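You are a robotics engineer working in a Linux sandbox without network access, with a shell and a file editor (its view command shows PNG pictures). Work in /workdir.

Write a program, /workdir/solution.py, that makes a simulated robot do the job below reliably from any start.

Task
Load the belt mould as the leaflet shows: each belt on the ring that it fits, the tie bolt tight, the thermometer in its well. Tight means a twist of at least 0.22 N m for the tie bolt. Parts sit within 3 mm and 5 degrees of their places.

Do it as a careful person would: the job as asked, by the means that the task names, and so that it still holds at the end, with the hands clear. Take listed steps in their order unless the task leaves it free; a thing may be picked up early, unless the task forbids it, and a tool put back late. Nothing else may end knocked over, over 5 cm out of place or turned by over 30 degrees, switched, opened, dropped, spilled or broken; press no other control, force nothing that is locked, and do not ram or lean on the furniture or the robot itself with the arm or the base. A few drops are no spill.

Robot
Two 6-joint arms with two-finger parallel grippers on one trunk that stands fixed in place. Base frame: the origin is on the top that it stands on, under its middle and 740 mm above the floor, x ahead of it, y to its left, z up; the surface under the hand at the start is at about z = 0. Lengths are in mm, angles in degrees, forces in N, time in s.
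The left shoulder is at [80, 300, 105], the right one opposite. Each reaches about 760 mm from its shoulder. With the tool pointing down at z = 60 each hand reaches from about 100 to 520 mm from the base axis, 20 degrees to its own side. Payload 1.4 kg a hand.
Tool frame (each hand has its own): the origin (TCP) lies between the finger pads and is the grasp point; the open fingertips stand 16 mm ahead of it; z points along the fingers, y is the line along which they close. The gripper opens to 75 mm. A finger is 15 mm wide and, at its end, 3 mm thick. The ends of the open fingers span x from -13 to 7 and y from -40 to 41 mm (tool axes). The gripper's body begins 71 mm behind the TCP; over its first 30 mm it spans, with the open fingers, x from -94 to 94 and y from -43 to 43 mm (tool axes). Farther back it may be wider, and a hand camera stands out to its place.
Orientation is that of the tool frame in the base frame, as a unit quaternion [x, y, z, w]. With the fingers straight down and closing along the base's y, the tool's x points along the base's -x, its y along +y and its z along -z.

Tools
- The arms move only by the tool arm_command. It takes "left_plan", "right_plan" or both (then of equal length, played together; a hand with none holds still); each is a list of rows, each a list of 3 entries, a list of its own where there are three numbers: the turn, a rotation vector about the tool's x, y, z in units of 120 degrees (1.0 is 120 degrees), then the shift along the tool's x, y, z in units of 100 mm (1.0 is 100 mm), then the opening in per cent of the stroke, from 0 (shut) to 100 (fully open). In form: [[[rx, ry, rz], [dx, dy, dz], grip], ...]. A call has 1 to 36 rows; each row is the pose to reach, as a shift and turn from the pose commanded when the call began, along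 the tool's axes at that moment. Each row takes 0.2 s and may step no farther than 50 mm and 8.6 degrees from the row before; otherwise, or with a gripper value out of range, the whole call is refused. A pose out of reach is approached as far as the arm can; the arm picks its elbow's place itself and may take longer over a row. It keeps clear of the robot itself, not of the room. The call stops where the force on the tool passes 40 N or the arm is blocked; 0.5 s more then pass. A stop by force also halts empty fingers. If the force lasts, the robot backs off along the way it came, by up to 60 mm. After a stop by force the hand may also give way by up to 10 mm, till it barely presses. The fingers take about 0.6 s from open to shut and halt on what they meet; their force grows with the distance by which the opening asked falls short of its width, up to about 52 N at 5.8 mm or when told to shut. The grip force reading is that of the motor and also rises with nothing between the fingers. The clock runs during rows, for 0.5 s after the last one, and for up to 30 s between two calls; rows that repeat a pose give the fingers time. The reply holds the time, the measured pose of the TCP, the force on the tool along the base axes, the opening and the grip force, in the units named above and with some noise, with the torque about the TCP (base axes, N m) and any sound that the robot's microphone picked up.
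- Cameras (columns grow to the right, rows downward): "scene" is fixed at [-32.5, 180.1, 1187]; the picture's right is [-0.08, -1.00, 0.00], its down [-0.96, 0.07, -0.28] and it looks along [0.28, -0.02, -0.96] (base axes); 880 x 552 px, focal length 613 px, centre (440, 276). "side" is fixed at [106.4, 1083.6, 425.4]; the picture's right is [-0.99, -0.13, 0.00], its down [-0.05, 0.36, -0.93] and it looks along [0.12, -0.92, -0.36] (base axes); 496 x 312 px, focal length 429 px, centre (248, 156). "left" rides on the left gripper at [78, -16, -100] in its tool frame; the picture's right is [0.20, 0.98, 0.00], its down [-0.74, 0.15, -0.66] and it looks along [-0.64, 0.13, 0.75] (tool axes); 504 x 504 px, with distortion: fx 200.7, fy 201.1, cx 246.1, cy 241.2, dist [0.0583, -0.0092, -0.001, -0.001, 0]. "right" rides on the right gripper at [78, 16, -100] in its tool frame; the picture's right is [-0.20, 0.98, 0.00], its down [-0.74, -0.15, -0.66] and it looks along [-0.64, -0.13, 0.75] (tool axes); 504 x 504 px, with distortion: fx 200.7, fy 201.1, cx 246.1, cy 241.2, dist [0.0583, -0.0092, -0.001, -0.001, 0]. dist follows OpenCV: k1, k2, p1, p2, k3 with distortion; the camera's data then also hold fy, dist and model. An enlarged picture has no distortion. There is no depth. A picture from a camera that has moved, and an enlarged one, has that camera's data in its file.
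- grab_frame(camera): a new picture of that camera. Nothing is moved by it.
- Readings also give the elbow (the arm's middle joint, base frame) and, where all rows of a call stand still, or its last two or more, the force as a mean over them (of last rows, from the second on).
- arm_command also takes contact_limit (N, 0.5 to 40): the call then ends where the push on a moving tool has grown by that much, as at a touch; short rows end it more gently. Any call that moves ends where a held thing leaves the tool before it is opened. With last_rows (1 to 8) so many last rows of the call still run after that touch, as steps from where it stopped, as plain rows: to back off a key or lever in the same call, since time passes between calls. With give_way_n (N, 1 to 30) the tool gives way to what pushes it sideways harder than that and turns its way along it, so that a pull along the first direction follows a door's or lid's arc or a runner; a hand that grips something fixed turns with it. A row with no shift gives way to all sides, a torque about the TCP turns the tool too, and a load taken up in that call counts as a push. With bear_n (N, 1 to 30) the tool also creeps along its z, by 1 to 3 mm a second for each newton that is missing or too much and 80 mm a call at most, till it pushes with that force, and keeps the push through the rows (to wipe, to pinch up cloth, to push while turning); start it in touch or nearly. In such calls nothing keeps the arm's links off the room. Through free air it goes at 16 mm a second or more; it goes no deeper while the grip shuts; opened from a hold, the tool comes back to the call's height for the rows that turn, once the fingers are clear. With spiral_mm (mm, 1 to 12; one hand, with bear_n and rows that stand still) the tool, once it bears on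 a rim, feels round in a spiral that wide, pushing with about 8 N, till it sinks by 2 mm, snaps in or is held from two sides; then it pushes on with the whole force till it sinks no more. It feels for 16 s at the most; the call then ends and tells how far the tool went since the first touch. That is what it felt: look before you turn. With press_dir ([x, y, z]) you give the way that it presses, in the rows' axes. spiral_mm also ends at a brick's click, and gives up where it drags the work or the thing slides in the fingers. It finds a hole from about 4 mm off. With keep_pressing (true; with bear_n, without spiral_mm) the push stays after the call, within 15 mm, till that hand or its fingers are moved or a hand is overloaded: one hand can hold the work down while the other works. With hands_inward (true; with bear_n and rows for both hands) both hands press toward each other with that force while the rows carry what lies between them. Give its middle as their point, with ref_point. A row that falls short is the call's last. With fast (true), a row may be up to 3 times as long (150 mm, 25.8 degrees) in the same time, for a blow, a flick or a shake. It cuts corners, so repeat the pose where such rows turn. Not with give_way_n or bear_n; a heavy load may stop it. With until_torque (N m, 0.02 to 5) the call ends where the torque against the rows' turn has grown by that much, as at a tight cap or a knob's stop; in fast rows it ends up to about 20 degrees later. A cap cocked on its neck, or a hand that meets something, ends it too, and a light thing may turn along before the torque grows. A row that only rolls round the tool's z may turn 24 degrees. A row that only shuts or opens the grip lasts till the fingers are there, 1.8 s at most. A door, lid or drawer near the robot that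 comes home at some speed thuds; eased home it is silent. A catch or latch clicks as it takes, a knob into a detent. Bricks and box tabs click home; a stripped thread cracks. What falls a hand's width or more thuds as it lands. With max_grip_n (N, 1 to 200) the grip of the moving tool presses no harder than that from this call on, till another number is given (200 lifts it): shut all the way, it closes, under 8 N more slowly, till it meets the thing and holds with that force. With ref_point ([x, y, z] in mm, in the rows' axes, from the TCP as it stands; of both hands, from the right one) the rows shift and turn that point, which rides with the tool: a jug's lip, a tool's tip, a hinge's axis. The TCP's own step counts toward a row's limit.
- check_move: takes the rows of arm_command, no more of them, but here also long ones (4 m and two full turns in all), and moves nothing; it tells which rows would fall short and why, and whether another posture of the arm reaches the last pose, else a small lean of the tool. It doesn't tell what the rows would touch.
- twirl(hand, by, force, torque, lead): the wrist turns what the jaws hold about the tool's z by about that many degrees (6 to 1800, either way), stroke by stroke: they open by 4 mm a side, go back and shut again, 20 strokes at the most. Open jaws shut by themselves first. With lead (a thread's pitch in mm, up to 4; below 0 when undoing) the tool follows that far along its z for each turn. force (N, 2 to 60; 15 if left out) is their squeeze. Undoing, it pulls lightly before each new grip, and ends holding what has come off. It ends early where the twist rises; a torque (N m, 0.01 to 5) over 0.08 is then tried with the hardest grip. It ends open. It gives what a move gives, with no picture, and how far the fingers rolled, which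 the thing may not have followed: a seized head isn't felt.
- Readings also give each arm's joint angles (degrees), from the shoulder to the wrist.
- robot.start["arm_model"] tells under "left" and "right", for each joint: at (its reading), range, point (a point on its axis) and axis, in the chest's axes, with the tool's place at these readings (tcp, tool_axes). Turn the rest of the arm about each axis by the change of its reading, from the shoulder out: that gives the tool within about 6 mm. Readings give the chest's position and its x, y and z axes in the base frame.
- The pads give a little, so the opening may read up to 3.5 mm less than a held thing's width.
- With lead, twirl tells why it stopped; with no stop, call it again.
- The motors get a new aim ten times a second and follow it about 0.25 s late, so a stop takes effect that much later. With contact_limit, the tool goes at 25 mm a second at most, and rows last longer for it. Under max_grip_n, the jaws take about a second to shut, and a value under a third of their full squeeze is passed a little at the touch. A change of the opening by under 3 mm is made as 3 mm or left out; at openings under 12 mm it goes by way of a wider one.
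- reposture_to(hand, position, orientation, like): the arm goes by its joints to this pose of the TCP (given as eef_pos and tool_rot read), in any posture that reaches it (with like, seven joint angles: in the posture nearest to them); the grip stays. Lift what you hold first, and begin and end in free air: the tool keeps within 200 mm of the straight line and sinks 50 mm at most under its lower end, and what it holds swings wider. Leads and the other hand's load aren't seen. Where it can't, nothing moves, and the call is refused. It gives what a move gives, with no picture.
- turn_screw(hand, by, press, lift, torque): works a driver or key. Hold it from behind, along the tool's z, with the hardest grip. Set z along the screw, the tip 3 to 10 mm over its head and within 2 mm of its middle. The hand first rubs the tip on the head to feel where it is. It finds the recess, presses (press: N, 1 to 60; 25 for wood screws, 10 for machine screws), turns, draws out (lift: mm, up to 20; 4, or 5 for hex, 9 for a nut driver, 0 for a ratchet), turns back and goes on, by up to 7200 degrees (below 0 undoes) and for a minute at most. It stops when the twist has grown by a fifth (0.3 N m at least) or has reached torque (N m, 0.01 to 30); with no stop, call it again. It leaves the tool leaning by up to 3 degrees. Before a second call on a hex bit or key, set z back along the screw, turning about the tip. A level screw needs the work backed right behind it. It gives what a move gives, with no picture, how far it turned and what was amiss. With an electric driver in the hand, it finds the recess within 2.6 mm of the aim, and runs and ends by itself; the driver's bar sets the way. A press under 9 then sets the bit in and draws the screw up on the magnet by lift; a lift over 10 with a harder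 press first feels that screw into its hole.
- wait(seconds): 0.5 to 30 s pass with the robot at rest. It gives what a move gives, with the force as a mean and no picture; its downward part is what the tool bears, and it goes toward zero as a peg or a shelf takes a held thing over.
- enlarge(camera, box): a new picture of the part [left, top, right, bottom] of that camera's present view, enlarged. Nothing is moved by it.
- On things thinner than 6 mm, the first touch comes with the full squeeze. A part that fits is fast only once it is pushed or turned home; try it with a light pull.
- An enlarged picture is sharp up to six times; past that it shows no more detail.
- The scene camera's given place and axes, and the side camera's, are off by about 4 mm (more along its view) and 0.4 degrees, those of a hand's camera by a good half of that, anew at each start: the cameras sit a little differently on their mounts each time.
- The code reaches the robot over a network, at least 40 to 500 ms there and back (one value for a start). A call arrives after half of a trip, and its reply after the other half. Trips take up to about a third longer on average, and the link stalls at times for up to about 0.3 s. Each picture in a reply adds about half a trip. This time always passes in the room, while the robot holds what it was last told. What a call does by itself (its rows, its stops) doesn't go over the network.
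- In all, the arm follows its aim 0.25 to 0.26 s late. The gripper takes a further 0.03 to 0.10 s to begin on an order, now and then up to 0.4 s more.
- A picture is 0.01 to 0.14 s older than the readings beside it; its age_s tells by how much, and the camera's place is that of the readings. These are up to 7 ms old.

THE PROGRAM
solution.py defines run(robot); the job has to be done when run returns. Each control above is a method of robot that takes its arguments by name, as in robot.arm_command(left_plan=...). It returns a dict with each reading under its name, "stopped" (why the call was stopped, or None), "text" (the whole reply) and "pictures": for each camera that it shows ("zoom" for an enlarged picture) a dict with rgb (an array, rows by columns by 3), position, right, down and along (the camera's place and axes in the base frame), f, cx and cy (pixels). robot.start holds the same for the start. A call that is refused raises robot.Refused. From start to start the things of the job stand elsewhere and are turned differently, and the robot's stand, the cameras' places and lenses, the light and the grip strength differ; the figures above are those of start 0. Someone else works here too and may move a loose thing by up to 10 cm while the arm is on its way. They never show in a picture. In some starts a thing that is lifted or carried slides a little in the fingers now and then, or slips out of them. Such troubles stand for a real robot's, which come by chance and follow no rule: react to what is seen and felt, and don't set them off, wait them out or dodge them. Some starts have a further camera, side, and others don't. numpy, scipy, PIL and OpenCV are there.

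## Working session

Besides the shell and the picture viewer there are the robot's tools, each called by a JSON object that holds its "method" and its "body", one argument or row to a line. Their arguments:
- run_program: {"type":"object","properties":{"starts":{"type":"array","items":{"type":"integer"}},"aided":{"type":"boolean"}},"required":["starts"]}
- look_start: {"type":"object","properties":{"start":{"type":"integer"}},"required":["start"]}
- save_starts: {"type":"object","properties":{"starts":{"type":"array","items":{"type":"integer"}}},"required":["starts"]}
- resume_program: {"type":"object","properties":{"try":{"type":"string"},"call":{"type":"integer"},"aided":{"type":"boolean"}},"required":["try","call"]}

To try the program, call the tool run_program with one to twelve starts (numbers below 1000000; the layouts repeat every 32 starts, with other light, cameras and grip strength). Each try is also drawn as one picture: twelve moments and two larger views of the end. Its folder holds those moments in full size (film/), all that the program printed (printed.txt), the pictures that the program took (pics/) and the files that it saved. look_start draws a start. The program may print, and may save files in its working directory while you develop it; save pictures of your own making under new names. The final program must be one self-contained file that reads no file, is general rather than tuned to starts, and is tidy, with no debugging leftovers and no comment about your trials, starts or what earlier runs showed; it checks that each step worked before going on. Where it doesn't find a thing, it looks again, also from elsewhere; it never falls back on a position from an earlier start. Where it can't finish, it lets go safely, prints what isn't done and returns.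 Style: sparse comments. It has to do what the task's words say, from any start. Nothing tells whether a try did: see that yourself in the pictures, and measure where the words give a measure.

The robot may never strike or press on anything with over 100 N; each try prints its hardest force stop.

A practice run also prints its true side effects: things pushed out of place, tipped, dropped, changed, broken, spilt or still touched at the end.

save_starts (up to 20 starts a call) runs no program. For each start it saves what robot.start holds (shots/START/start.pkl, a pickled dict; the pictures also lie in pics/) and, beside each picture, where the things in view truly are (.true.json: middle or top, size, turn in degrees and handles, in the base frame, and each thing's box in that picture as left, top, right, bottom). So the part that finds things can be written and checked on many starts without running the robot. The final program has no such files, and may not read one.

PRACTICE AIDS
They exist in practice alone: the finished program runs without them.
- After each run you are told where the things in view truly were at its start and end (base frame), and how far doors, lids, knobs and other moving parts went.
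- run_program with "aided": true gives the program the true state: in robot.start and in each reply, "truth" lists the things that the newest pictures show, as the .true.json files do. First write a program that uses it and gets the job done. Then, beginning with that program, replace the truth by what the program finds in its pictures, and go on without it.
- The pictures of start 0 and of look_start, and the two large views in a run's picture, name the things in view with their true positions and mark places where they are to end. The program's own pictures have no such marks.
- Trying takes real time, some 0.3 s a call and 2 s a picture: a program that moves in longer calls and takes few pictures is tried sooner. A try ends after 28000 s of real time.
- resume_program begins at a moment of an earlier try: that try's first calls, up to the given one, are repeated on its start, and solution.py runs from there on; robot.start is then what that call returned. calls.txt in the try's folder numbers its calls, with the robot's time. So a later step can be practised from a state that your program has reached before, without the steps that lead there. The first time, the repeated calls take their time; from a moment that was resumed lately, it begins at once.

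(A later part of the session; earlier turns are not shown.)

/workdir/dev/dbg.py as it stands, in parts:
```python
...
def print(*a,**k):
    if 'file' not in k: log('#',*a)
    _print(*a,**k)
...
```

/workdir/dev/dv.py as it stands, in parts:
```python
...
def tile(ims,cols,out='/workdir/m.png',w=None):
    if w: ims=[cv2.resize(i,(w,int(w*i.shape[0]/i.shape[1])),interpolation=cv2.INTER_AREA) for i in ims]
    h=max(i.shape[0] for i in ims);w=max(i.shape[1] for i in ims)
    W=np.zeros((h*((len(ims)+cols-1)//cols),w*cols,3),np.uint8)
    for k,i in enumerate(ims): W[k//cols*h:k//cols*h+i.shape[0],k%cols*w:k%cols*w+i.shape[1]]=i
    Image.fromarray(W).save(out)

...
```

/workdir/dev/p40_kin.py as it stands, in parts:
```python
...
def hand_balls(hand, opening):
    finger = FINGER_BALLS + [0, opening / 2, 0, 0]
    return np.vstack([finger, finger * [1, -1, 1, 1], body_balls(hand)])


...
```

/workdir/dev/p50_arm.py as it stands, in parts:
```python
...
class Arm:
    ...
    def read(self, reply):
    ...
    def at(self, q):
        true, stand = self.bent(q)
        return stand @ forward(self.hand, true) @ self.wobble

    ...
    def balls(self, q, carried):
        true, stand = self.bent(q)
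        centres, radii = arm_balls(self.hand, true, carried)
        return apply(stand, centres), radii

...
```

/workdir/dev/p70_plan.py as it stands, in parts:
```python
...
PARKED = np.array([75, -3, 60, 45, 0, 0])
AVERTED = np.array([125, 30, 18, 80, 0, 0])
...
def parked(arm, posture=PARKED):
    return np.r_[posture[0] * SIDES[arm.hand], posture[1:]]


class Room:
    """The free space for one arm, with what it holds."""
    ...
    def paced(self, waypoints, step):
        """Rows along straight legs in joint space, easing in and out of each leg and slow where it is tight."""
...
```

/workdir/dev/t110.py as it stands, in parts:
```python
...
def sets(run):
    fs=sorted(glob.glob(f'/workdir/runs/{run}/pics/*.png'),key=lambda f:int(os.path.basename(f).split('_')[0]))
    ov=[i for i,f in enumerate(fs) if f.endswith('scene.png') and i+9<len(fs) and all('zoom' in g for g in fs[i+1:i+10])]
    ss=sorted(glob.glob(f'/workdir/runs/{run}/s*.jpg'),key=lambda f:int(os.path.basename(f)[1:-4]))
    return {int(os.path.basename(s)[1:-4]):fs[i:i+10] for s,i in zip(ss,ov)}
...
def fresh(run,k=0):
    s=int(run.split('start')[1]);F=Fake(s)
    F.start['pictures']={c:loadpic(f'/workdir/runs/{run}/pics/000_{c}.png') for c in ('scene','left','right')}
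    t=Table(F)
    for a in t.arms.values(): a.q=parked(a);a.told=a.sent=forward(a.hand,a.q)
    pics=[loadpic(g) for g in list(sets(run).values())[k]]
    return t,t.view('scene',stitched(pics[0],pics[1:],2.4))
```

{"method": "run_program", "body": {
  "starts": [292,293,294,295,296,297,298,299,300,301,302,303]
}}

```text
start 292: the program ran to its end; ended at 1422 s after 495 calls; force stops 0; side effects: none; picture: runs/056_start292/film.png
truly, at the start (base frame, mm): largest mould ring middle [160.0, 428.0, 13.0], turned -174.0 degrees; uncured belt middle [333.0, -409.0, 6.0], turned -88.0 degrees; large mould ring middle [259.0, 348.0, 13.0], turned 105.0 degrees; uncured belt middle [245.0, -193.0, 6.0], turned -91.0 degrees; medium mould ring middle [417.0, 432.0, 13.0], turned 162.0 degrees; uncured belt middle [682.0, -182.0, 6.0], turned 32.0 degrees; small mould ring middle [223.0, -40.0, 13.0], turned -156.0 degrees; uncured belt middle [318.0, -81.0, 6.0], turned 116.0 degrees; smallest mould ring middle [311.0, 242.0, 13.0], turned -105.0 degrees; uncured belt middle [204.0, 99.0, 6.0], turned 88.0 degrees; mould cover middle [493.0, 21.0, 10.0], turned -12.0 degrees; thrust collar middle [405.0, 56.0, 8.0], turned -28.0 degrees; dial thermometer middle [274.0, -288.0, 34.0], turned 85.0 degrees; tie bolt middle [412.0, -40.0, 12.0], turned 3.0 degrees; bolt holder middle [455.0, -230.0, 45.0], turned -90.0 degrees; mould base middle [305.0, 100.0, 24.0], turned -90.0 degrees
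truly, at the end (base frame, mm): largest mould ring middle [306.0, 100.0, 31.0], turned 66.0 degrees; uncured belt middle [306.0, 99.0, 32.0], turned -8.0 degrees; large mould ring middle [306.0, 100.0, 52.0], turned 55.0 degrees; uncured belt middle [306.0, 100.0, 53.0], turned -41.0 degrees; medium mould ring middle [306.0, 100.0, 73.0], turned 101.0 degrees; uncured belt middle [306.0, 101.0, 74.0], turned 77.0 degrees; small mould ring middle [306.0, 100.0, 94.0], turned -135.0 degrees; uncured belt middle [305.0, 100.0, 95.0], turned 136.0 degrees; smallest mould ring middle [306.0, 100.0, 115.0], turned -135.0 degrees; uncured belt middle [306.0, 101.0, 116.0], turned 110.0 degrees; mould cover middle [305.0, 101.0, 132.0], turned 7.0 degrees; thrust collar middle [305.0, 101.0, 145.0], turned -8.0 degrees; dial thermometer middle [304.0, 32.0, 52.0], turned 176.0 degrees; tie bolt middle [305.0, 100.0, 94.0], turned 39.0 degrees
right arm: stopped in row 13 (right hand): the arm was blocked; the commanded pose is now the measured one
something keeps the hand from belt 48
something keeps the hand from belt 48
The mould is loaded.

start 293: the program ran to its end; ended at 1394 s after 489 calls; force stops 0; side effects: none; picture: runs/056_start293/film.png
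truly, at the start (base frame, mm): largest mould ring middle [451.0, 320.0, 13.0], turned 113.0 degrees; uncured belt middle [95.0, -55.0, 6.0], turned 85.0 degrees; large mould ring middle [369.0, 212.0, 13.0], turned -162.0 degrees; uncured belt middle [406.0, -15.0, 6.0], turned 16.0 degrees; medium mould ring middle [338.0, 378.0, 13.0], turned 45.0 degrees; uncured belt middle [280.0, -329.0, 6.0], turned -105.0 degrees; small mould ring middle [97.0, 114.0, 13.0], turned 102.0 degrees; uncured belt middle [370.0, -428.0, 6.0], turned -33.0 degrees; smallest mould ring middle [137.0, 180.0, 13.0], turned -174.0 degrees; uncured belt middle [385.0, -132.0, 6.0], turned 101.0 degrees; mould cover middle [169.0, 319.0, 10.0], turned -98.0 degrees; thrust collar middle [206.0, 224.0, 8.0], turned 75.0 degrees; dial thermometer middle [216.0, -503.0, 19.0], turned 28.0 degrees; tie bolt middle [358.0, -221.0, 12.0], turned -94.0 degrees; bolt holder middle [431.0, -297.0, 45.0], turned -61.0 degrees; mould base middle [255.0, 50.0, 24.0], turned -90.0 degrees
truly, at the end (base frame, mm): largest mould ring middle [255.0, 50.0, 31.0], turned 63.0 degrees; uncured belt middle [254.0, 50.0, 32.0], turned 75.0 degrees; large mould ring middle [254.0, 50.0, 52.0], turned 168.0 degrees; uncured belt middle [254.0, 50.0, 53.0], turned 11.0 degrees; medium mould ring middle [255.0, 50.0, 73.0], turned -25.0 degrees; uncured belt middle [255.0, 49.0, 74.0], turned -41.0 degrees; small mould ring middle [255.0, 49.0, 94.0], turned 123.0 degrees; uncured belt middle [254.0, 49.0, 95.0], turned 49.0 degrees; smallest mould ring middle [255.0, 49.0, 115.0], turned 156.0 degrees; uncured belt middle [255.0, 49.0, 116.0], turned 136.0 degrees; mould cover middle [255.0, 49.0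, 132.0], turned 41.0 degrees; thrust collar middle [255.0, 49.0, 145.0], turned 25.0 degrees; dial thermometer middle [256.0, -18.0, 52.0], turned 83.0 degrees; tie bolt middle [255.0, 50.0, 94.0], turned -93.0 degrees
thermometer does not go into its hole
The mould is loaded.

start 294: the program ran to its end; ended at 1573 s after 536 calls; force stops 0; side effects: none; picture: runs/056_start294/film.png
truly, at the start (base frame, mm): largest mould ring middle [429.0, 211.0, 13.0], turned -99.0 degrees; uncured belt middle [148.0, 67.0, 6.0], turned -154.0 degrees; large mould ring middle [180.0, 242.0, 13.0], turned 14.0 degrees; uncured belt middle [362.0, -150.0, 6.0], turned -137.0 degrees; medium mould ring middle [241.0, 371.0, 13.0], turned -36.0 degrees; uncured belt middle [470.0, -326.0, 6.0], turned 42.0 degrees; small mould ring middle [384.0, 134.0, 13.0], turned 97.0 degrees; uncured belt middle [244.0, -267.0, 6.0], turned -84.0 degrees; smallest mould ring middle [292.0, 216.0, 13.0], turned -2.0 degrees; uncured belt middle [504.0, -185.0, 6.0], turned 98.0 degrees; mould cover middle [441.0, -6.0, 10.0], turned 34.0 degrees; thrust collar middle [418.0, 289.0, 8.0], turned 159.0 degrees; dial thermometer middle [288.0, -241.0, 34.0], turned 136.0 degrees; tie bolt middle [267.0, -386.0, 12.0], turned 103.0 degrees; bolt holder middle [372.0, -307.0, 45.0], turned -92.0 degrees; mould base middle [305.0, 0.0, 24.0], turned -90.0 degrees
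truly, at the end (base frame, mm): largest mould ring middle [305.0, 0.0, 31.0], turned -140.0 degrees; uncured belt middle [305.0, 0.0, 32.0], turned -137.0 degrees; large mould ring middle [305.0, 0.0, 52.0], turned -47.0 degrees; uncured belt middle [305.0, 0.0, 53.0], turned -110.0 degrees; medium mould ring middle [304.0, 0.0, 73.0], turned -106.0 degrees; uncured belt middle [305.0, 0.0, 74.0], turned 104.0 degrees; small mould ring middle [304.0, 0.0, 94.0], turned 66.0 degrees; uncured belt middle [305.0, 1.0, 95.0], turned -13.0 degrees; smallest mould ring middle [304.0, 1.0, 115.0], turned -32.0 degrees; uncured belt middle [304.0, 1.0, 116.0], turned 133.0 degrees; mould cover middle [305.0, 1.0, 132.0], turned 44.0 degrees; thrust collar middle [305.0, 0.0, 145.0], turned 108.0 degrees; dial thermometer middle [306.0, -68.0, 52.0], turned 110.0 degrees; tie bolt middle [305.0, 0.0, 94.0], turned 174.0 degrees
right arm: ["row 11 (row 11: the arm can't take that pose from this posture; short by 11.0 mm and 2.0 degrees)"]
belt 48 was not where it had been seen
The mould is loaded.

start 295: the program ran to its end; ended at 1384 s after 502 calls; force stops 0; side effects: none; picture: runs/056_start295/film.png
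truly, at the start (base frame, mm): largest mould ring middle [724.0, 256.0, 13.0], turned 11.0 degrees; uncured belt middle [190.0, -186.0, 6.0], turned 47.0 degrees; large mould ring middle [332.0, 361.0, 13.0], turned -78.0 degrees; uncured belt middle [260.0, 296.0, 6.0], turned 55.0 degrees; medium mould ring middle [670.0, 508.0, 13.0], turned 43.0 degrees; uncured belt middle [369.0, -84.0, 6.0], turned 176.0 degrees; small mould ring middle [658.0, 185.0, 13.0], turned 90.0 degrees; uncured belt middle [478.0, 17.0, 6.0], turned 117.0 degrees; smallest mould ring middle [688.0, 378.0, 13.0], turned -43.0 degrees; uncured belt middle [128.0, 153.0, 6.0], turned 65.0 degrees; mould cover middle [555.0, 265.0, 10.0], turned 51.0 degrees; thrust collar middle [276.0, 41.0, 8.0], turned 71.0 degrees; dial thermometer middle [-47.0, -180.0, 34.0], turned 55.0 degrees; tie bolt middle [266.0, -101.0, 19.0], turned 126.0 degrees; mould base middle [392.0, 173.0, 24.0], turned -135.0 degrees; bolt holder middle [307.0, -207.0, 45.0], turned -129.0 degrees
truly, at the end (base frame, mm): largest mould ring middle [392.0, 173.0, 31.0], turned -18.0 degrees; uncured belt middle [392.0, 174.0, 32.0], turned 98.0 degrees; large mould ring middle [393.0, 173.0, 52.0], turned -108.0 degrees; uncured belt middle [393.0, 172.0, 53.0], turned 25.0 degrees; medium mould ring middle [393.0, 172.0, 73.0], turned 3.0 degrees; uncured belt middle [393.0, 172.0, 74.0], turned -157.0 degrees; small mould ring middle [393.0, 172.0, 94.0], turned 80.0 degrees; uncured belt middle [393.0, 173.0, 95.0], turned 127.0 degrees; smallest mould ring middle [392.0, 172.0, 115.0], turned -73.0 degrees; uncured belt middle [393.0, 172.0, 116.0], turned 79.0 degrees; mould cover middle [392.0, 173.0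, 132.0], turned 30.0 degrees; thrust collar middle [393.0, 173.0, 145.0], turned 100.0 degrees; dial thermometer middle [344.0, 124.0, 52.0], turned -82.0 degrees; tie bolt middle [393.0, 173.0, 94.0], turned -154.0 degrees
The mould is loaded.

start 296: the program ran to its end; ended at 1325 s after 489 calls; force stops 0; side effects: none; picture: runs/056_start296/film.png
truly, at the start (base frame, mm): largest mould ring middle [421.0, 331.0, 13.0], turned -57.0 degrees; uncured belt middle [467.0, 53.0, 6.0], turned 120.0 degrees; large mould ring middle [474.0, 435.0, 13.0], turned -121.0 degrees; uncured belt middle [359.0, -176.0, 6.0], turned 66.0 degrees; medium mould ring middle [130.0, 479.0, 13.0], turned 172.0 degrees; uncured belt middle [260.0, -415.0, 6.0], turned -82.0 degrees; small mould ring middle [186.0, 90.0, 13.0], turned -43.0 degrees; uncured belt middle [445.0, 145.0, 6.0], turned 49.0 degrees; smallest mould ring middle [307.0, 293.0, 13.0], turned -5.0 degrees; uncured belt middle [332.0, -327.0, 6.0], turned 171.0 degrees; mould cover middle [369.0, 495.0, 10.0], turned -35.0 degrees; thrust collar middle [192.0, 259.0, 8.0], turned 22.0 degrees; dial thermometer middle [227.0, -27.0, 34.0], turned -30.0 degrees; tie bolt middle [445.0, 143.0, 17.0], turned 81.0 degrees; bolt holder middle [455.0, -230.0, 45.0], turned -90.0 degrees; mould base middle [305.0, 100.0, 24.0], turned -90.0 degrees
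truly, at the end (base frame, mm): largest mould ring middle [305.0, 100.0, 31.0], turned -97.0 degrees; uncured belt middle [304.0, 100.0, 32.0], turned 116.0 degrees; large mould ring middle [305.0, 100.0, 52.0], turned 179.0 degrees; uncured belt middle [305.0, 100.0, 53.0], turned 107.0 degrees; medium mould ring middle [305.0, 100.0, 73.0], turned 62.0 degrees; uncured belt middle [305.0, 100.0, 74.0], turned -1.0 degrees; small mould ring middle [306.0, 100.0, 94.0], turned -21.0 degrees; uncured belt middle [306.0, 100.0, 95.0], turned 32.0 degrees; smallest mould ring middle [306.0, 100.0, 115.0], turned -42.0 degrees; uncured belt middle [306.0, 101.0, 116.0], turned -129.0 degrees; mould cover middle [306.0, 100.0, 132.0], turned -114.0 degrees; thrust collar middle [305.0, 100.0, 145.0], turned -38.0 degrees; dial thermometer middle [305.0, 31.0, 52.0], turned -131.0 degrees; tie bolt middle [305.0, 100.0, 94.0], turned 70.0 degrees
belt 48 was not where it had been seen
left arm: stopped in row 6 (left hand): the held thing left the tool; the commanded pose is now the measured one
cover has slipped out of the hand
The mould is loaded.

start 297: the program ran to its end; ended at 1508 s after 481 calls; force stops 0; side effects: none; picture: runs/056_start297/film.png
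truly, at the start (base frame, mm): largest mould ring middle [210.0, 86.0, 13.0], turned -127.0 degrees; uncured belt middle [607.0, -279.0, 6.0], turned 141.0 degrees; large mould ring middle [233.0, -203.0, 13.0], turned -17.0 degrees; uncured belt middle [221.0, -316.0, 6.0], turned -26.0 degrees; medium mould ring middle [84.0, 76.0, 13.0], turned 52.0 degrees; uncured belt middle [428.0, -30.0, 6.0], turned 100.0 degrees; small mould ring middle [16.0, 127.0, 13.0], turned 115.0 degrees; uncured belt middle [147.0, -180.0, 6.0], turned 31.0 degrees; smallest mould ring middle [83.0, -46.0, 13.0], turned -32.0 degrees; uncured belt middle [351.0, -208.0, 6.0], turned 108.0 degrees; mould cover middle [144.0, 157.0, 10.0], turned -101.0 degrees; thrust collar middle [-26.0, -83.0, 8.0], turned 84.0 degrees; dial thermometer middle [497.0, -171.0, 34.0], turned -39.0 degrees; tie bolt middle [544.0, -219.0, 12.0], turned -165.0 degrees; leaflet middle [492.0, 173.0, 133.0], turned -49.0 degrees; bolt holder middle [619.0, -185.0, 45.0], turned -43.0 degrees
truly, at the end (base frame, mm): largest mould ring middle [286.0, -67.0, 31.0], turned -157.0 degrees; uncured belt middle [286.0, -68.0, 32.0], turned -179.0 degrees; large mould ring middle [286.0, -67.0, 52.0], turned -6.0 degrees; uncured belt middle [286.0, -68.0, 53.0], turned 44.0 degrees; medium mould ring middle [286.0, -67.0, 73.0], turned 63.0 degrees; uncured belt middle [286.0, -66.0, 74.0], turned 110.0 degrees; small mould ring middle [286.0, -67.0, 94.0], turned 136.0 degrees; uncured belt middle [285.0, -66.0, 95.0], turned 50.0 degrees; smallest mould ring middle [286.0, -67.0, 115.0], turned -62.0 degrees; uncured belt middle [285.0, -66.0, 116.0], turned 143.0 degrees; mould cover middle [286.0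, -66.0, 132.0], turned -154.0 degrees; thrust collar middle [286.0, -66.0, 145.0], turned 43.0 degrees; dial thermometer middle [334.0, -115.0, 52.0], turned 109.0 degrees; tie bolt middle [286.0, -67.0, 94.0], turned 152.0 degrees; medium box of flat belts middle [152.0, 576.0, 50.0], turned -42.0 degrees
The mould is loaded.

start 298: the program ran to its end; ended at 1382 s after 450 calls; force stops 0; side effects: none; picture: runs/056_start298/film.png
truly, at the start (base frame, mm): largest mould ring middle [487.0, 430.0, 13.0], turned 12.0 degrees; uncured belt middle [167.0, 17.0, 6.0], turned -100.0 degrees; large mould ring middle [651.0, 416.0, 13.0], turned 49.0 degrees; uncured belt middle [436.0, 50.0, 6.0], turned 35.0 degrees; medium mould ring middle [618.0, 609.0, 13.0], turned 49.0 degrees; uncured belt middle [60.0, -98.0, 6.0], turned 2.0 degrees; small mould ring middle [388.0, 338.0, 13.0], turned -36.0 degrees; uncured belt middle [197.0, 245.0, 6.0], turned -102.0 degrees; smallest mould ring middle [688.0, 298.0, 13.0], turned -115.0 degrees; uncured belt middle [299.0, 308.0, 6.0], turned 8.0 degrees; mould cover middle [545.0, 100.0, 10.0], turned 104.0 degrees; thrust collar middle [562.0, 170.0, 8.0], turned 55.0 degrees; dial thermometer middle [451.0, 85.0, 13.0], turned -19.0 degrees; tie bolt middle [392.0, -236.0, 12.0], turned -61.0 degrees; mould base middle [428.0, 209.0, 24.0], turned -135.0 degrees; roll of belting middle [240.0, -424.0, 20.0], turned 45.0 degrees
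truly, at the end (base frame, mm): largest mould ring middle [428.0, 209.0, 31.0], turned -18.0 degrees; uncured belt middle [427.0, 209.0, 32.0], turned -40.0 degrees; large mould ring middle [428.0, 209.0, 52.0], turned 30.0 degrees; uncured belt middle [428.0, 209.0, 53.0], turned 56.0 degrees; medium mould ring middle [428.0, 209.0, 73.0], turned 18.0 degrees; uncured belt middle [428.0, 209.0, 74.0], turned 111.0 degrees; small mould ring middle [428.0, 209.0, 94.0], turned -61.0 degrees; uncured belt middle [428.0, 209.0, 95.0], turned -123.0 degrees; smallest mould ring middle [428.0, 208.0, 115.0], turned -124.0 degrees; uncured belt middle [428.0, 208.0, 116.0], turned -7.0 degrees; mould cover middle [427.0, 208.0, 132.0], turned 114.0 degrees; thrust collar middle [427.0, 208.0, 145.0], turned 41.0 degrees; dial thermometer middle [379.0, 160.0, 52.0], turned -170.0 degrees; tie bolt middle [428.0, 209.0, 94.0], turned -153.0 degrees
ring 48 was not where it had been seen
The mould is loaded.

start 299: the program ran to its end; ended at 1580 s after 595 calls; force stops 0; side effects: none; picture: runs/056_start299/film.png
truly, at the start (base frame, mm): largest mould ring middle [421.0, 193.0, 13.0], turned -57.0 degrees; uncured belt middle [440.0, -357.0, 6.0], turned 77.0 degrees; large mould ring middle [433.0, 483.0, 13.0], turned -141.0 degrees; uncured belt middle [214.0, -355.0, 6.0], turned 78.0 degrees; medium mould ring middle [527.0, 364.0, 13.0], turned -126.0 degrees; uncured belt middle [588.0, -267.0, 6.0], turned -91.0 degrees; small mould ring middle [228.0, 391.0, 13.0], turned -3.0 degrees; uncured belt middle [337.0, -318.0, 6.0], turned -47.0 degrees; smallest mould ring middle [189.0, 122.0, 13.0], turned 134.0 degrees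; uncured belt middle [430.0, -23.0, 6.0], turned 86.0 degrees; mould cover middle [269.0, 274.0, 10.0], turned -63.0 degrees; thrust collar middle [373.0, 305.0, 8.0], turned -72.0 degrees; dial thermometer middle [372.0, -361.0, 11.0], turned -56.0 degrees; tie bolt middle [296.0, -137.0, 12.0], turned -169.0 degrees; bolt holder middle [456.0, -236.0, 45.0], turned -90.0 degrees; mould base middle [305.0, 100.0, 24.0], turned -90.0 degrees
truly, at the end (base frame, mm): largest mould ring middle [305.0, 100.0, 31.0], turned -77.0 degrees; uncured belt middle [305.0, 99.0, 32.0], turned 144.0 degrees; large mould ring middle [305.0, 99.0, 52.0], turned 167.0 degrees; uncured belt middle [305.0, 99.0, 53.0], turned -178.0 degrees; medium mould ring middle [305.0, 99.0, 73.0], turned -108.0 degrees; uncured belt middle [305.0, 99.0, 74.0], turned -46.0 degrees; small mould ring middle [305.0, 99.0, 94.0], turned -74.0 degrees; uncured belt middle [305.0, 99.0, 95.0], turned 24.0 degrees; smallest mould ring middle [305.0, 99.0, 115.0], turned 144.0 degrees; uncured belt middle [305.0, 99.0, 116.0], turned 78.0 degrees; mould cover middle [305.0, 99.0, 132.0], turned -105.0 degrees; thrust collar middle [305.0, 99.0, 145.0], turned -113.0 degrees; dial thermometer middle [306.0, 31.0, 52.0], turned -47.0 degrees; tie bolt middle [305.0, 100.0, 94.0], turned -98.0 degrees
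left arm: stopped in row 5 (left hand): the held thing left the tool; the commanded pose is now the measured one
ring 42 has slipped out of the hand
left arm cannot reach
left arm: stopped in row 5 (left hand): the held thing left the tool; the commanded pose is now the measured one
cover has slipped out of the hand
right arm: stopped in row 8 (right hand): the held thing left the tool; the commanded pose is now the measured one
bolt has slipped out of the hand
The mould is loaded.

start 300: the program ran to its end; ended at 1477 s after 504 calls; force stops 0; side effects: none; picture: runs/056_start300/film.png
truly, at the start (base frame, mm): largest mould ring middle [297.0, 253.0, 13.0], turned -46.0 degrees; uncured belt middle [364.0, -287.0, 6.0], turned -12.0 degrees; large mould ring middle [85.0, 151.0, 13.0], turned -20.0 degrees; uncured belt middle [448.0, -190.0, 6.0], turned 143.0 degrees; medium mould ring middle [355.0, 72.0, 13.0], turned -45.0 degrees; uncured belt middle [605.0, -383.0, 6.0], turned 84.0 degrees; small mould ring middle [185.0, 79.0, 13.0], turned -97.0 degrees; uncured belt middle [161.0, -85.0, 6.0], turned 53.0 degrees; smallest mould ring middle [447.0, 63.0, 13.0], turned -51.0 degrees; uncured belt middle [362.0, -537.0, 6.0], turned -72.0 degrees; mould cover middle [462.0, -53.0, 10.0], turned 115.0 degrees; thrust collar middle [211.0, -199.0, 8.0], turned -4.0 degrees; dial thermometer middle [573.0, -593.0, 34.0], turned -170.0 degrees; tie bolt middle [229.0, -541.0, 12.0], turned -170.0 degrees; bolt holder middle [455.0, -430.0, 45.0], turned -90.0 degrees; mould base middle [305.0, -100.0, 24.0], turned -90.0 degrees
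truly, at the end (base frame, mm): largest mould ring middle [305.0, -100.0, 31.0], turned -100.0 degrees; uncured belt middle [306.0, -100.0, 32.0], turned 12.0 degrees; large mould ring middle [306.0, -100.0, 52.0], turned -120.0 degrees; uncured belt middle [306.0, -101.0, 53.0], turned 164.0 degrees; medium mould ring middle [305.0, -100.0, 73.0], turned -55.0 degrees; uncured belt middle [305.0, -100.0, 74.0], turned 132.0 degrees; small mould ring middle [305.0, -100.0, 94.0], turned -126.0 degrees; uncured belt middle [304.0, -100.0, 95.0], turned 25.0 degrees; smallest mould ring middle [305.0, -100.0, 115.0], turned -80.0 degrees; uncured belt middle [304.0, -100.0, 116.0], turned 4.0 degrees; mould cover middle [304.0, -100.0, 132.0], turned 115.0 degrees; thrust collar middle [304.0, -100.0, 145.0], turned -23.0 degrees; dial thermometer middle [306.0, -168.0, 52.0], turned 100.0 degrees; tie bolt middle [305.0, -100.0, 94.0], turned -110.0 degrees
The mould is loaded.

start 301: the program ran to its end; ended at 1248 s after 426 calls; force stops 0; side effects: none; picture: runs/056_start301/film.png
truly, at the start (base frame, mm): largest mould ring middle [429.0, 197.0, 13.0], turned 162.0 degrees; uncured belt middle [279.0, -339.0, 6.0], turned -123.0 degrees; large mould ring middle [201.0, 168.0, 13.0], turned -9.0 degrees; uncured belt middle [350.0, -210.0, 6.0], turned -29.0 degrees; medium mould ring middle [183.0, 364.0, 13.0], turned -147.0 degrees; uncured belt middle [118.0, -101.0, 6.0], turned 104.0 degrees; small mould ring middle [286.0, 178.0, 13.0], turned -22.0 degrees; uncured belt middle [512.0, -169.0, 6.0], turned -171.0 degrees; smallest mould ring middle [449.0, 32.0, 13.0], turned 164.0 degrees; uncured belt middle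 [324.0, -128.0, 6.0], turned 4.0 degrees; mould cover middle [343.0, 380.0, 10.0], turned 90.0 degrees; thrust collar middle [445.0, 362.0, 8.0], turned 98.0 degrees; dial thermometer middle [176.0, -179.0, 12.0], turned -27.0 degrees; tie bolt middle [340.0, -471.0, 12.0], turned 43.0 degrees; bolt holder middle [455.0, -330.0, 45.0], turned -90.0 degrees; leaflet middle [649.0, 101.0, 133.0], turned -92.0 degrees
truly, at the end (base frame, mm): largest mould ring middle [305.0, 0.0, 31.0], turned 122.0 degrees; uncured belt middle [305.0, 0.0, 32.0], turned -52.0 degrees; large mould ring middle [305.0, -1.0, 52.0], turned -18.0 degrees; uncured belt middle [305.0, -1.0, 53.0], turned 4.0 degrees; medium mould ring middle [305.0, -1.0, 73.0], turned 104.0 degrees; uncured belt middle [305.0, -1.0, 74.0], turned 77.0 degrees; small mould ring middle [305.0, -1.0, 94.0], turned -42.0 degrees; uncured belt middle [305.0, -1.0, 95.0], turned -139.0 degrees; smallest mould ring middle [305.0, -1.0, 115.0], turned 143.0 degrees; uncured belt middle [306.0, -1.0, 116.0], turned 20.0 degrees; mould cover middle [306.0, -1.0, 132.0], turned 19.0 degrees; thrust collar middle [306.0, -1.0, 145.0], turned 38.0 degrees; dial thermometer middle [305.0, -68.0, 52.0], turned 26.0 degrees; tie bolt middle [305.0, 0.0, 94.0], turned -35.0 degrees
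The mould is loaded.

start 302: the program ran to its end; ended at 1417 s after 513 calls; force stops 0; side effects: none; picture: runs/056_start302/film.png
truly, at the start (base frame, mm): largest mould ring middle [637.0, 539.0, 13.0], turned 23.0 degrees; uncured belt middle [0.0, -188.0, 6.0], turned 73.0 degrees; large mould ring middle [300.0, 343.0, 13.0], turned 34.0 degrees; uncured belt middle [234.0, -56.0, 6.0], turned 166.0 degrees; medium mould ring middle [209.0, 391.0, 13.0], turned -124.0 degrees; uncured belt middle [176.0, -141.0, 6.0], turned 169.0 degrees; small mould ring middle [405.0, 439.0, 13.0], turned -22.0 degrees; uncured belt middle [183.0, 165.0, 6.0], turned 15.0 degrees; smallest mould ring middle [544.0, 372.0, 13.0], turned 179.0 degrees; uncured belt middle [131.0, 21.0, 6.0], turned 110.0 degrees; mould cover middle [653.0, 295.0, 10.0], turned 15.0 degrees; thrust collar middle [498.0, 297.0, 8.0], turned -7.0 degrees; dial thermometer middle [197.0, -62.0, 19.0], turned 99.0 degrees; tie bolt middle [386.0, -4.0, 12.0], turned 161.0 degrees; roll of belting middle [170.0, -495.0, 20.0], turned 45.0 degrees; bolt holder middle [230.0, -202.0, 45.0], turned -135.0 degrees
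truly, at the end (base frame, mm): largest mould ring middle [357.0, 138.0, 31.0], turned -47.0 degrees; uncured belt middle [356.0, 138.0, 32.0], turned 64.0 degrees; large mould ring middle [357.0, 138.0, 52.0], turned -6.0 degrees; uncured belt middle [357.0, 139.0, 53.0], turned -154.0 degrees; medium mould ring middle [358.0, 138.0, 73.0], turned 157.0 degrees; uncured belt middle [357.0, 138.0, 74.0], turned -168.0 degrees; small mould ring middle [358.0, 139.0, 94.0], turned -71.0 degrees; uncured belt middle [358.0, 139.0, 95.0], turned 22.0 degrees; smallest mould ring middle [357.0, 139.0, 115.0], turned 138.0 degrees; uncured belt middle [358.0, 139.0, 116.0], turned 158.0 degrees; mould cover middle [357.0, 139.0, 132.0], turned -15.0 degrees; thrust collar middle [357.0, 139.0, 145.0], turned -38.0 degrees; dial thermometer middle [309.0, 89.0, 52.0], turned 82.0 degrees; tie bolt middle [357.0, 138.0, 94.0], turned 141.0 degrees
the grip on ring 60 failed
ring 60 was not where it had been seen
The mould is loaded.

start 303: the program ran to its end; ended at 1501 s after 504 calls; force stops 0; side effects: none; picture: runs/056_start303/film.png
truly, at the start (base frame, mm): largest mould ring middle [224.0, 598.0, 13.0], turned -40.0 degrees; uncured belt middle [281.0, -380.0, 6.0], turned -94.0 degrees; large mould ring middle [468.0, 111.0, 13.0], turned -83.0 degrees; uncured belt middle [326.0, -42.0, 6.0], turned 78.0 degrees; medium mould ring middle [222.0, 264.0, 13.0], turned 147.0 degrees; uncured belt middle [629.0, -239.0, 6.0], turned -175.0 degrees; small mould ring middle [183.0, 87.0, 13.0], turned -132.0 degrees; uncured belt middle [216.0, -61.0, 6.0], turned 28.0 degrees; smallest mould ring middle [381.0, 236.0, 13.0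], turned -5.0 degrees; uncured belt middle [370.0, -251.0, 6.0], turned 178.0 degrees; mould cover middle [431.0, 410.0, 10.0], turned -1.0 degrees; thrust collar middle [343.0, 323.0, 8.0], turned 45.0 degrees; dial thermometer middle [389.0, -233.0, 14.0], turned 150.0 degrees; tie bolt middle [406.0, -26.0, 17.0], turned -75.0 degrees; bolt holder middle [435.0, -149.0, 45.0], turned -100.0 degrees; mould base middle [305.0, 100.0, 24.0], turned -90.0 degrees
truly, at the end (base frame, mm): largest mould ring middle [304.0, 100.0, 31.0], turned -140.0 degrees; uncured belt middle [305.0, 100.0, 32.0], turned -27.0 degrees; large mould ring middle [305.0, 100.0, 52.0], turned -103.0 degrees; uncured belt middle [304.0, 100.0, 53.0], turned 88.0 degrees; medium mould ring middle [304.0, 101.0, 73.0], turned 100.0 degrees; uncured belt middle [304.0, 101.0, 74.0], turned -125.0 degrees; small mould ring middle [304.0, 100.0, 94.0], turned -113.0 degrees; uncured belt middle [305.0, 101.0, 95.0], turned 54.0 degrees; smallest mould ring middle [305.0, 100.0, 115.0], turned -35.0 degrees; uncured belt middle [305.0, 101.0, 116.0], turned -118.0 degrees; mould cover middle [305.0, 100.0, 132.0], turned -62.0 degrees; thrust collar middle [305.0, 100.0, 145.0], turned -6.0 degrees; dial thermometer middle [306.0, 32.0, 52.0], turned -64.0 degrees; tie bolt middle [305.0, 100.0, 94.0], turned -52.0 degrees
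The mould is loaded.
```

```bash
cd /workdir && mkdir -p keep/dev056 && cp dev/p[0-9]*.py keep/dev056/; grep -n "#" runs/056_start292/log.txt | head; n=$(grep -n "arm was blocked" runs/056_start292/log.txt | head -1 | cut -d: -f1); sed -n "$((n-25)),$((n+60))p" runs/056_start292/log.txt | cut -c1-190; ls runs/056_start292 | grep -v "^v\|^ck\|^s[0-9]"
```

```text
21: 116 c27 # right arm: stopped in row 13 (right hand): the arm was blocked; the commanded pose is now the measured one
255: 680 c168 # something keeps the hand from belt 48
271: 711 c178 # something keeps the hand from belt 48
888:2348 c495 # The mould is loaded.
calls.txt
film
film.png
log.txt
pics
printed.txt
solution.pysed: invalid option -- '4'
Usage: sed [OPTION]... {script-only-if-no-other-script} [input-file]...

  -n, --quiet, --silent
                 suppress automatic printing of pattern space
      --debug
                 annotate program execution
  -e script, --expression=script
                 add the script to the commands to be executed
  -f script-file, --file=script-file
                 add the contents of script-file to the commands to be executed
  --follow-symlinks
                 follow symlinks when processing in place
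  -i[SUFFIX], --in-place[=SUFFIX]
                 edit files in place (makes backup if SUFFIX supplied)
  -l N, --line-length=N
                 specify the desired line-wrap length for the 'l' command
  --posix
                 disable all GNU extensions.
  -E, -r, --regexp-extended
                 use extended regular expressions in the script
                 (for portability use POSIX -E).
  -s, --separate
                 consider files as separate rather than as a single,
                 continuous long stream.
      --sandbox
                 operate in sandbox mode (disable e/r/w commands).
  -u, --unbuffered
                 load minimal amounts of data from the input files and flush
                 the output buffers more often
  -z, --null-data
                 separate lines by NUL characters
      --help     display this help and exit
      --version  output version information and exit

If no -e, --expression, -f, or --file option is given, then the first
non-option argument is taken as the sed script to interpret.  All
remaining arguments are names of input files; if no input files are
specified, then the standard input is read.

GNU sed home page: <https://www.gnu.org/software/sed/>.
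General help using GNU software: <https://www.gnu.org/gethelp/>.
```

View /workdir/runs/056_start292/film.png

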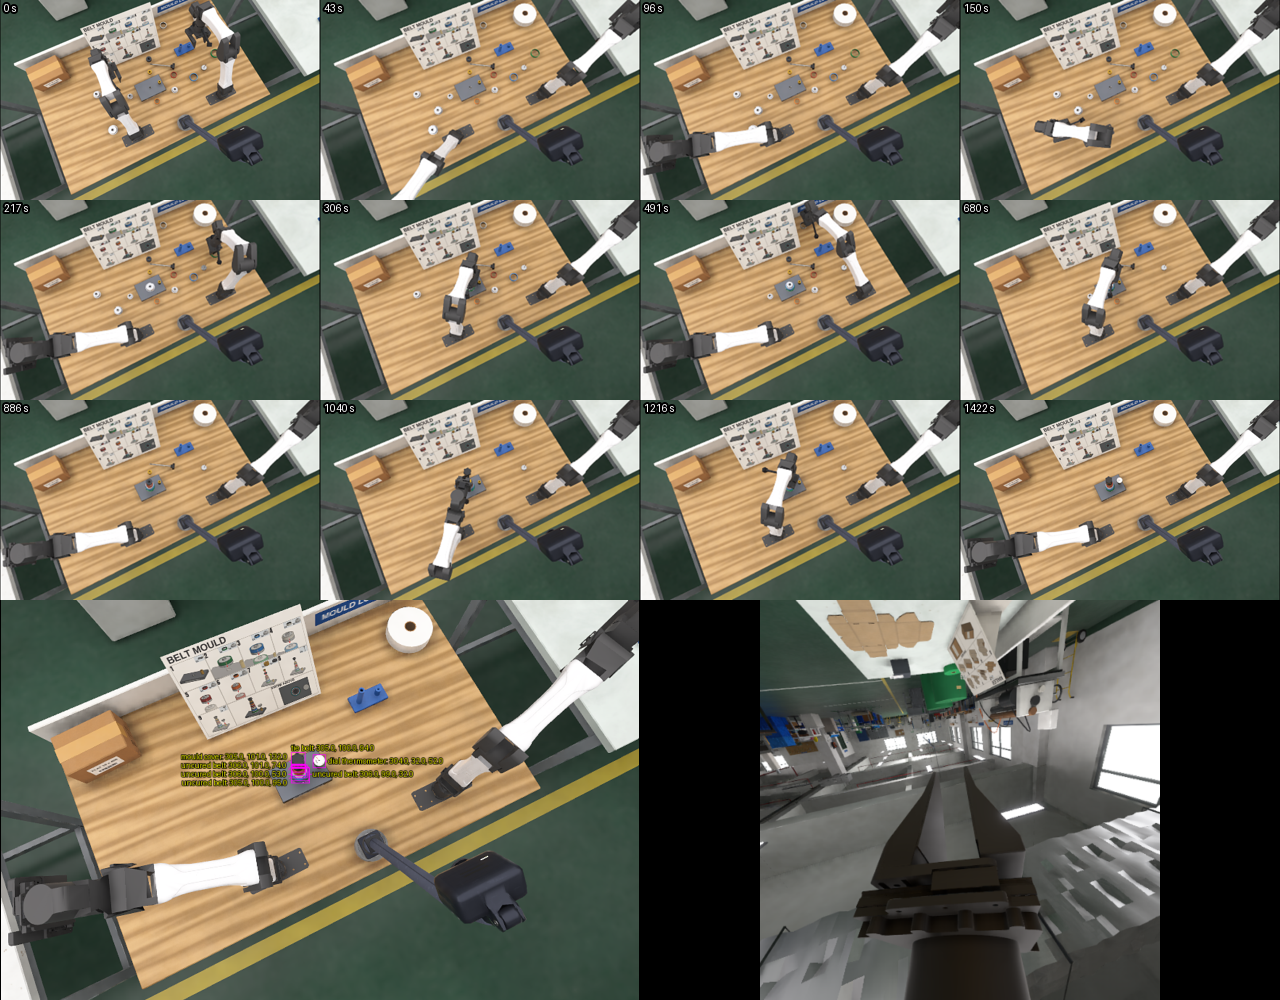

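```bash
cd /workdir && sed -n "1,32p" runs/056_start292/log.txt | cut -c1-190; sed -n "20,32p" runs/056_start292/calls.txt | cut -c1-260; sed -n "235,290p" runs/056_start292/log.txt | cut -c1-190; grep -l "was blocked" runs/0[45]*/printed.txt
```

```text
  11 c2 >> look_from_above ['base', 'leaflet', 'ring 60', 'belt 60', 'ring 54', 'belt 54', 'ring 48', 'belt 48', 'ring 42', 'belt 42', 'ring 36', 'belt 36', 'cover', 'collar', 'bolt', 'therm
  48 c14    see scene base OK sup 0.92 sh 1.00 moved [ 1.  -0.1 -3.5] 0.1
  48 c14    see scene roll OK sup 0.93 sh 1.00 moved [ 3.2 -3.5 -4.3] 0.4
  49 c14    see scene holder OK sup 0.71 sh 1.00 moved [ 4.1 -6.9 -0.2] 0.3
  51 c14    see scene belt 42 OK sup 1.00 sh 1.00 moved [ 0.  -0.  -0.1] 0.0
  52 c14    see scene belt 36 OK sup 1.00 sh 1.00 moved [ 0.  0. -0.] 0.0
  52 c14    see scene belt 48 OK sup 0.97 sh 1.00 moved [ 0.  -0.  -0.1] 0.0
  52 c14    see scene belt 60 OK sup 0.97 sh 1.00 moved [ 0.1 -0.1 -0.2] 0.0
  52 c14    see scene belt 54 OK sup 0.99 sh 1.00 moved [ 0.  -0.1 -0.1] 0.0
  52 c14    see scene ring 48 OK sup 0.90 sh 1.00 moved [-0. -0.  0.] 0.0
  52 c14    see scene ring 42 OK sup 0.87 sh 1.00 moved [-0.  -0.   0.1] 0.0
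  53 c14    see scene ring 36 OK sup 0.89 sh 1.00 moved [-0.  -0.   0.1] 0.0
  53 c14    see scene ring 54 OK sup 0.87 sh 1.00 moved [-0.1 -0.1  0.1] 0.0
  53 c14    see scene cover OK sup 0.85 sh 1.00 moved [-0. -0.  0.] 0.0
  53 c14    see scene collar OK sup 0.77 sh 1.00 moved [-0. -0. -0.] 0.0
  58 c14    see scene bolt OK sup 0.76 sh 1.00 moved [ 0.1  0.1 -0.1] 0.6
  65 c14    see scene thermometer OK sup 0.68 sh 1.00 moved [ 0.9 -1.4 -0. ] 0.0
  65 c14 survey scene 19s  missing ['ring 60']
 110 c26    see scene ring 60 OK sup 0.86 sh 1.00 moved [-0.1 -0.   0.2] 0.0
 110 c26 survey scene 1s [('ring 60', array([171., 425.,  13.]))] missing []
 116 c27 # right arm: stopped in row 13 (right hand): the arm was blocked; the commanded pose is now the measured one
 116 c27 >> recover right arm: stopped in row 13 (right hand): the arm was blocked; the commanded pose is now the measured one 1
 140 c31   settle left 1 err [ 1.7 -1.5  3.4] 0.8 q [-18.  -2. 106.  74.  -1.   0.] F [-0.7, 0.5, 0.0] w 75.0 dr [-0. -0. -0. -0. -0.  0.]
 142 c32    see left fingers OK sup 0.91 sh 1.00 moved [ 0.8 -0.2  0.8] 0.1
 142 c32    see left group OK sup 0.78 sh 0.74 moved [-12.1   3.6   0.2] 0.9
 142 c32    see left base OK sup 0.81 sh 0.95 moved [-0.  -0.   0.3] 0.2
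 142 c32    see left holder OK sup 0.74 sh 0.24 moved [-0.2 -0.1 -0. ] 0.0
 142 c32    see left ring 54 OK sup 0.83 sh 1.00 moved [-0.3 -0.1 -0. ] 0.0
 142 c32    see left belt 36 OK sup 0.93 sh 1.00 moved [ 0.1 -0.1 -0.1] 0.0
 142 c32    see left ring 48 OK sup 0.64 sh 1.00 moved [-0.2 -0.1 -0.4] 0.0
 142 c32    see left ring 36 OK sup 0.75 sh 1.00 moved [0.1 0.1 0.1] 0.0
 142 c32    see left belt 42 OK sup 0.85 sh 0.62 moved [-0.  -0.1  0.1] 0.0
20 36.3 s enlarge
21 36.5 s enlarge
22 36.6 s enlarge
23 36.8 s enlarge
24 36.9 s enlarge
25 37.1 s enlarge
26 37.3 s enlarge
27 42.5 s arm_command
28 44.3 s arm_command
29 49.2 s arm_command
30 55.6 s arm_command
31 59.4 s arm_command
32 59.5 s grab_frame
 634 c155   grip (np.float64(52.0),) {} 52.0 0.0
 638 c156   settle left 5 err [-0.6 -0.1  0. ] 0.2 q [-39.   9.  96.  64.  -1.   0.] F [0.6, 0.4, -0.5] w 52.0 dr [-0.   0.1  0.1  0.1  0.   0. ]
 639 c157    see left belt 60 OK sup 0.91 sh 0.32 moved [ 0.3 -0.4 -0.8] 0.1
 640 c157    see left ring 54 OK sup 0.93 sh 0.29 moved [-0.2  0.5  0. ] 0.2
 640 c157    see left belt 54 OK sup 0.94 sh 0.52 moved [-0.  0.  0.] 0.2
 640 c157    see left ring 48 OK sup 0.91 sh 1.00 moved [-0.5 -0.   0.9] 0.2
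 640 c157 ring 48 left seated True [-0.2 -0.1  0. ]
 640 c157 checkpoint 157
 640 c157 >> stack belt 48
 640 c157 plan belt 48 0.0s direct [0.  0.1] stations 0
 640 c157 pick belt 48 right axis [-0.6  0.  -0.8] at [ 9.2 22.4 20.8]
 655 c160   settle right 1 err [ 0.1 -0.2  2.3] 0.3 q [ 9. 56. 38. 40. -1.  3.] F [-7.7, -0.9, -2.2] w 16.0 dr [-0.  -0.1 -0.   0.   0.1  0. ]
 657 c161    see right belt 48 OK sup 0.99 sh 1.00 moved [3.3 0.3 1.1] 0.3
 661 c162   settle right 2 err [-0.8  0.3 -6.8] 0.7 q [ 9. 57. 45. 33. -1.  3.] F [-0.5, -0.3, -0.7] w 16.0 dr [-0.   0.1 -0.   0.1  0.1  0. ]
 663 c163    see right belt 48 OK sup 0.99 sh 1.00 moved [-0.6 -1.1  0.6] 0.2
 666 c164   settle right 3 err [ 0.5 -0.5 -3.2] 0.3 q [ 9. 57. 50. 29. -1.  2.] F [10.0, 1.0, 0.0] w 16.0 dr [-0.   0.1 -0.   0.1  0.1  0. ]
 670 c165   settle right 1 err [ 0.9 -0.2  0.9] 0.2 q [ 9. 56. 50. 28. -1.  3.] F [-1.5, 0.4, -0.9] w 16.0 dr [-0.   0.1 -0.   0.1  0.1  0. ]
 673 c166   settle right 1 err [-0.2 -2.4 -2. ] 0.4 q [ 9. 56. 50. 29. -0.  2.] F [-8.3, -2.2, -1.5] w 16.0 dr [-0.   0.1 -0.   0.1  0.1  0. ]
 676 c167   settle right 1 err [ 0.1 -0.2 -3.6] 0.4 q [ 9. 56. 50. 28. -1.  3.] F [5.1, 1.5, -0.4] w 16.0 dr [-0.   0.1 -0.   0.1  0.1  0. ]
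 680 c168   settle right 1 err [-0.7 -0.4 -8.2] 0.7 q [ 9. 57. 50. 28. -1.  3.] F [0.0, 0.3, 0.2] w 16.0 dr [-0.   0.1 -0.   0.1  0.1  0. ]
 680 c168 # something keeps the hand from belt 48
 680 c168 >> recover something keeps the hand from belt 48 1
 684 c169   settle right 4 err [-0.7 -0.8  3.1] 0.2 q [ 9. 56. 44. 35. -1.  3.] F [-3.1, 0.0, -1.0] w 16.0 dr [-0.  -0.   0.   0.1 -0.  -0. ]
 684 c169 checkpoint 169
 684 c169 >> stack belt 48
 684 c169 plan belt 48 0.0s direct [0.  0.1] stations 0
 684 c169 pick belt 48 right axis [-0.6  0.  -0.8] at [  9.2 -22.4  20.8]
 688 c171   settle right 1 err [ 1.2  1.2 -0.5] 0.2 q [12. 56. 38. 40.  4. -3.] F [9.8, 2.2, 1.5] w 16.0 dr [ 0.   0.1 -0.1  0.1 -0.   0. ]
 690 c172    see right belt 48 OK sup 0.99 sh 1.00 moved [1.8 2.3 1.5] 0.2
 693 c173   settle right 2 err [-0.7  1.2 -2.3] 0.3 q [12. 56. 46. 33.  4. -2.] F [-10.9, -2.2, -1.6] w 16.0 dr [ 0.   0.1 -0.   0.1 -0.   0. ]
 696 c174    see right belt 48 no sup 0.99 sh 1.00 moved [-2.4 -0.6 -2.7] 0.6
 696 c174    see right belt 48 OK sup 0.99 sh 1.00 moved [-2.5 -0.6 -2.7] 0.6
 700 c175   settle right 4 err [ 0.1 -0.1 -4.5] 0.3 q [12. 56. 52. 27.  4. -2.] F [4.9, 0.7, 0.8] w 16.0 dr [ 0.   0.1 -0.   0.1 -0.   0. ]
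 704 c176   settle right 1 err [-1.2  0.3 -0.4] 0.3 q [12. 55. 53. 28.  4. -2.] F [-0.6, 0.0, 0.6] w 16.0 dr [ 0.   0.1 -0.   0.1 -0.   0. ]
 707 c177   settle right 1 err [-1.8 -0.7 -4.2] 0.4 q [12. 55. 54. 27.  4. -2.] F [-0.8, 0.2, -0.8] w 16.0 dr [ 0.   0.1 -0.   0.1 -0.   0. ]
 711 c178   settle right 1 err [0.4 0.1 5.5] 0.3 q [12. 55. 52. 28.  4. -2.] F [-5.3, -1.0, -1.3] w 16.0 dr [ 0.   0.1 -0.   0.1 -0.   0. ]
 711 c178 # something keeps the hand from belt 48
 711 c178 >> recover something keeps the hand from belt 48 2
 715 c179   settle right 6 err [ 0.7 -0.2  6.6] 0.5 q [12. 55. 44. 36.  4. -2.] F [-1.2, -0.3, -0.2] w 16.0 dr [ 0.  -0.  -0.1  0.3  0.  -0. ]
 715 c179 checkpoint 179
 715 c179 >> stack belt 48
 715 c179 plan belt 48 0.0s direct [0.  0.1] stations 0
 715 c179 pick belt 48 right axis [-0.6  0.  -0.8] at [ 9.2 22.4 20.8]
 719 c181   settle right 1 err [ 0.1  0.5 -2.6] 0.3 q [ 9. 56. 39. 39. -0.  3.] F [8.5, 1.1, 1.5] w 16.0 dr [ 0.   0.  -0.   0.1  0.1  0. ]
 720 c182    see right belt 48 OK sup 0.99 sh 1.00 moved [3.  0.9 1.7] 0.4
 723 c183   settle right 2 err [ 0.  -0.4 -3.9] 0.5 q [ 9. 57. 45. 33. -1.  3.] F [5.7, 0.2, 0.4] w 16.0 dr [ 0.   0.1 -0.   0.1 -0.   0. ]
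 725 c184    see right belt 48 OK sup 0.99 sh 1.00 moved [-0.7 -0.1 -0.5] 0.3
 728 c185   settle right 4 err [ 1.2 -0.2  4.4] 0.3 q [ 9. 56. 50. 29. -1.  3.] F [-1.3, -0.5, 0.6] w 16.0 dr [ 0.   0.1 -0.   0.1 -0.   0. ]
 731 c186   settle right 1 err [ 0.6 -0.1 -2.5] 0.2 q [ 9. 56. 51. 28. -0.  3.] F [3.1, -0.3, 0.3] w 16.0 dr [ 0.   0.1 -0.   0.1 -0.   0. ]
 735 c187   settle right 1 err [0.4 0.4 0.4] 0.2 q [ 9. 56. 51. 28. -1.  3.] F [6.6, 1.4, 1.2] w 16.0 dr [ 0.   0.1 -0.   0.1 -0.   0. ]
 738 c188   grip (0,) {'max_grip_n': 12} 3.0 13.4
 761 c191   settle right 1 err [ 0.3 -0.9 -0.9] 0.3 q [57. 14. 94. 27.  1.  2.] F [0.5, 0.0, -0.7] w 3.0 dr [-0.   0.   0.   0.1 -0.1  0. ]
 763 c192    see right ring 54 OK sup 0.79 sh 0.36 moved [-1.  -2.5 -0.6] 0.4
 763 c192    see right belt 54 OK sup 0.81 sh 0.53 moved [ 0.   0.4 -0.2] 0.1
 763 c192    see right ring 48 OK sup 0.94 sh 1.00 moved [-0.1 -0.7  0.5] 0.1
 763 c192    see right belt 48 OK sup 0.95 sh 0.91 moved [ 0.1 -1.   1. ] 3.5
runs/056_start292/printed.txt
```

```bash
cd /workdir && ls runs/056_start292/film runs/056_start292/pics | head -50; cat > dev/t123.py <<'E'
exec(open('/workdir/dev/t110.py').read())
t,view=fresh('056_start292')
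a=t.arms['right']
for p in (PARKED,AVERTED,(PARKED+AVERTED)/2):
    q=parked(a,p);c,r=a.balls(q,hand_balls('right',75))
    print(a.at(q)[:3,3].round(),'lowest hand',(c[12:,2]-r[12:]).min().round(),'far',np.hypot(c[:,0]-80,c[:,1]+300).max().round())
rows=Room(t,a).paced([parked(a,AVERTED),parked(a)],40)
for q in rows: print(q.round(),a.at(q)[:3,3].round())
ims=[np.array(Image.open(f).convert('RGB')) for f in (sets('056_start292')[26][0],sorted(glob.glob('/workdir/runs/056_start292/film/*'))[1])]
tile(ims,2,w=760)
E
python dev/t123.py
```

```text
runs/056_start292/film:
00_0s.png
01_43s.png
02_96s.png
03_150s.png
04_217s.png
05_306s.png
06_491s.png
07_680s.png
08_886s.png
09_1040s.png
10_1216s.png
11_1422s.png

runs/056_start292/pics:
000_left.json
000_left.png
000_right.json
000_right.png
000_scene.json
000_scene.png
000_side.json
000_side.png
007_scene.json
007_scene.png
008_zoom.json
008_zoom.png
009_zoom.json
009_zoom.png
010_zoom.json
010_zoom.png
011_zoom.json
011_zoom.png
012_zoom.json
012_zoom.png
013_zoom.json
013_zoom.png
014_zoom.json
014_zoom.png
015_zoom.json
015_zoom.png
016_zoom.json
016_zoom.png
020_scene.json
020_scene.png
021_zoom.json
021_zoom.png
022_zoom.json
022_zoom.png
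023_zoom.json
[ 163. -694.  447.] lowest hand 370.0 far 419.0
[-202. -673.  344.] lowest hand 329.0 far 483.0
[ -18. -733.  403.] lowest hand 356.0 far 460.0
[-123.   29.   19.   79.    0.    0.] [-190. -680.  348.]
[-119.   26.   23.   76.    0.    0.] [-160. -697.  359.]
[-114.   23.   27.   73.    0.    0.] [-128. -710.  370.]
[-110.   20.   31.   70.    0.    0.] [ -95. -721.  381.]
[-106.   17.   34.   66.    0.    0.] [ -61. -728.  391.]
[-101.   14.   38.   63.    0.    0.] [ -26. -732.  400.]
[-97.  11.  42.  60.   0.   0.] [   9. -733.  410.]
[-92.   8.  46.  57.   0.   0.] [  44. -731.  419.]
[-87.   5.  50.  54.   0.   0.] [  78. -725.  427.]
[-83.   2.  54.  50.   0.   0.] [ 112. -716.  435.]
[-78.  -1.  58.  47.   0.   0.] [ 144. -703.  443.]
[-75.  -3.  60.  45.   0.   0.] [ 160. -696.  446.]
[-75.  -3.  60.  45.   0.   0.] [ 163. -694.  447.]
```

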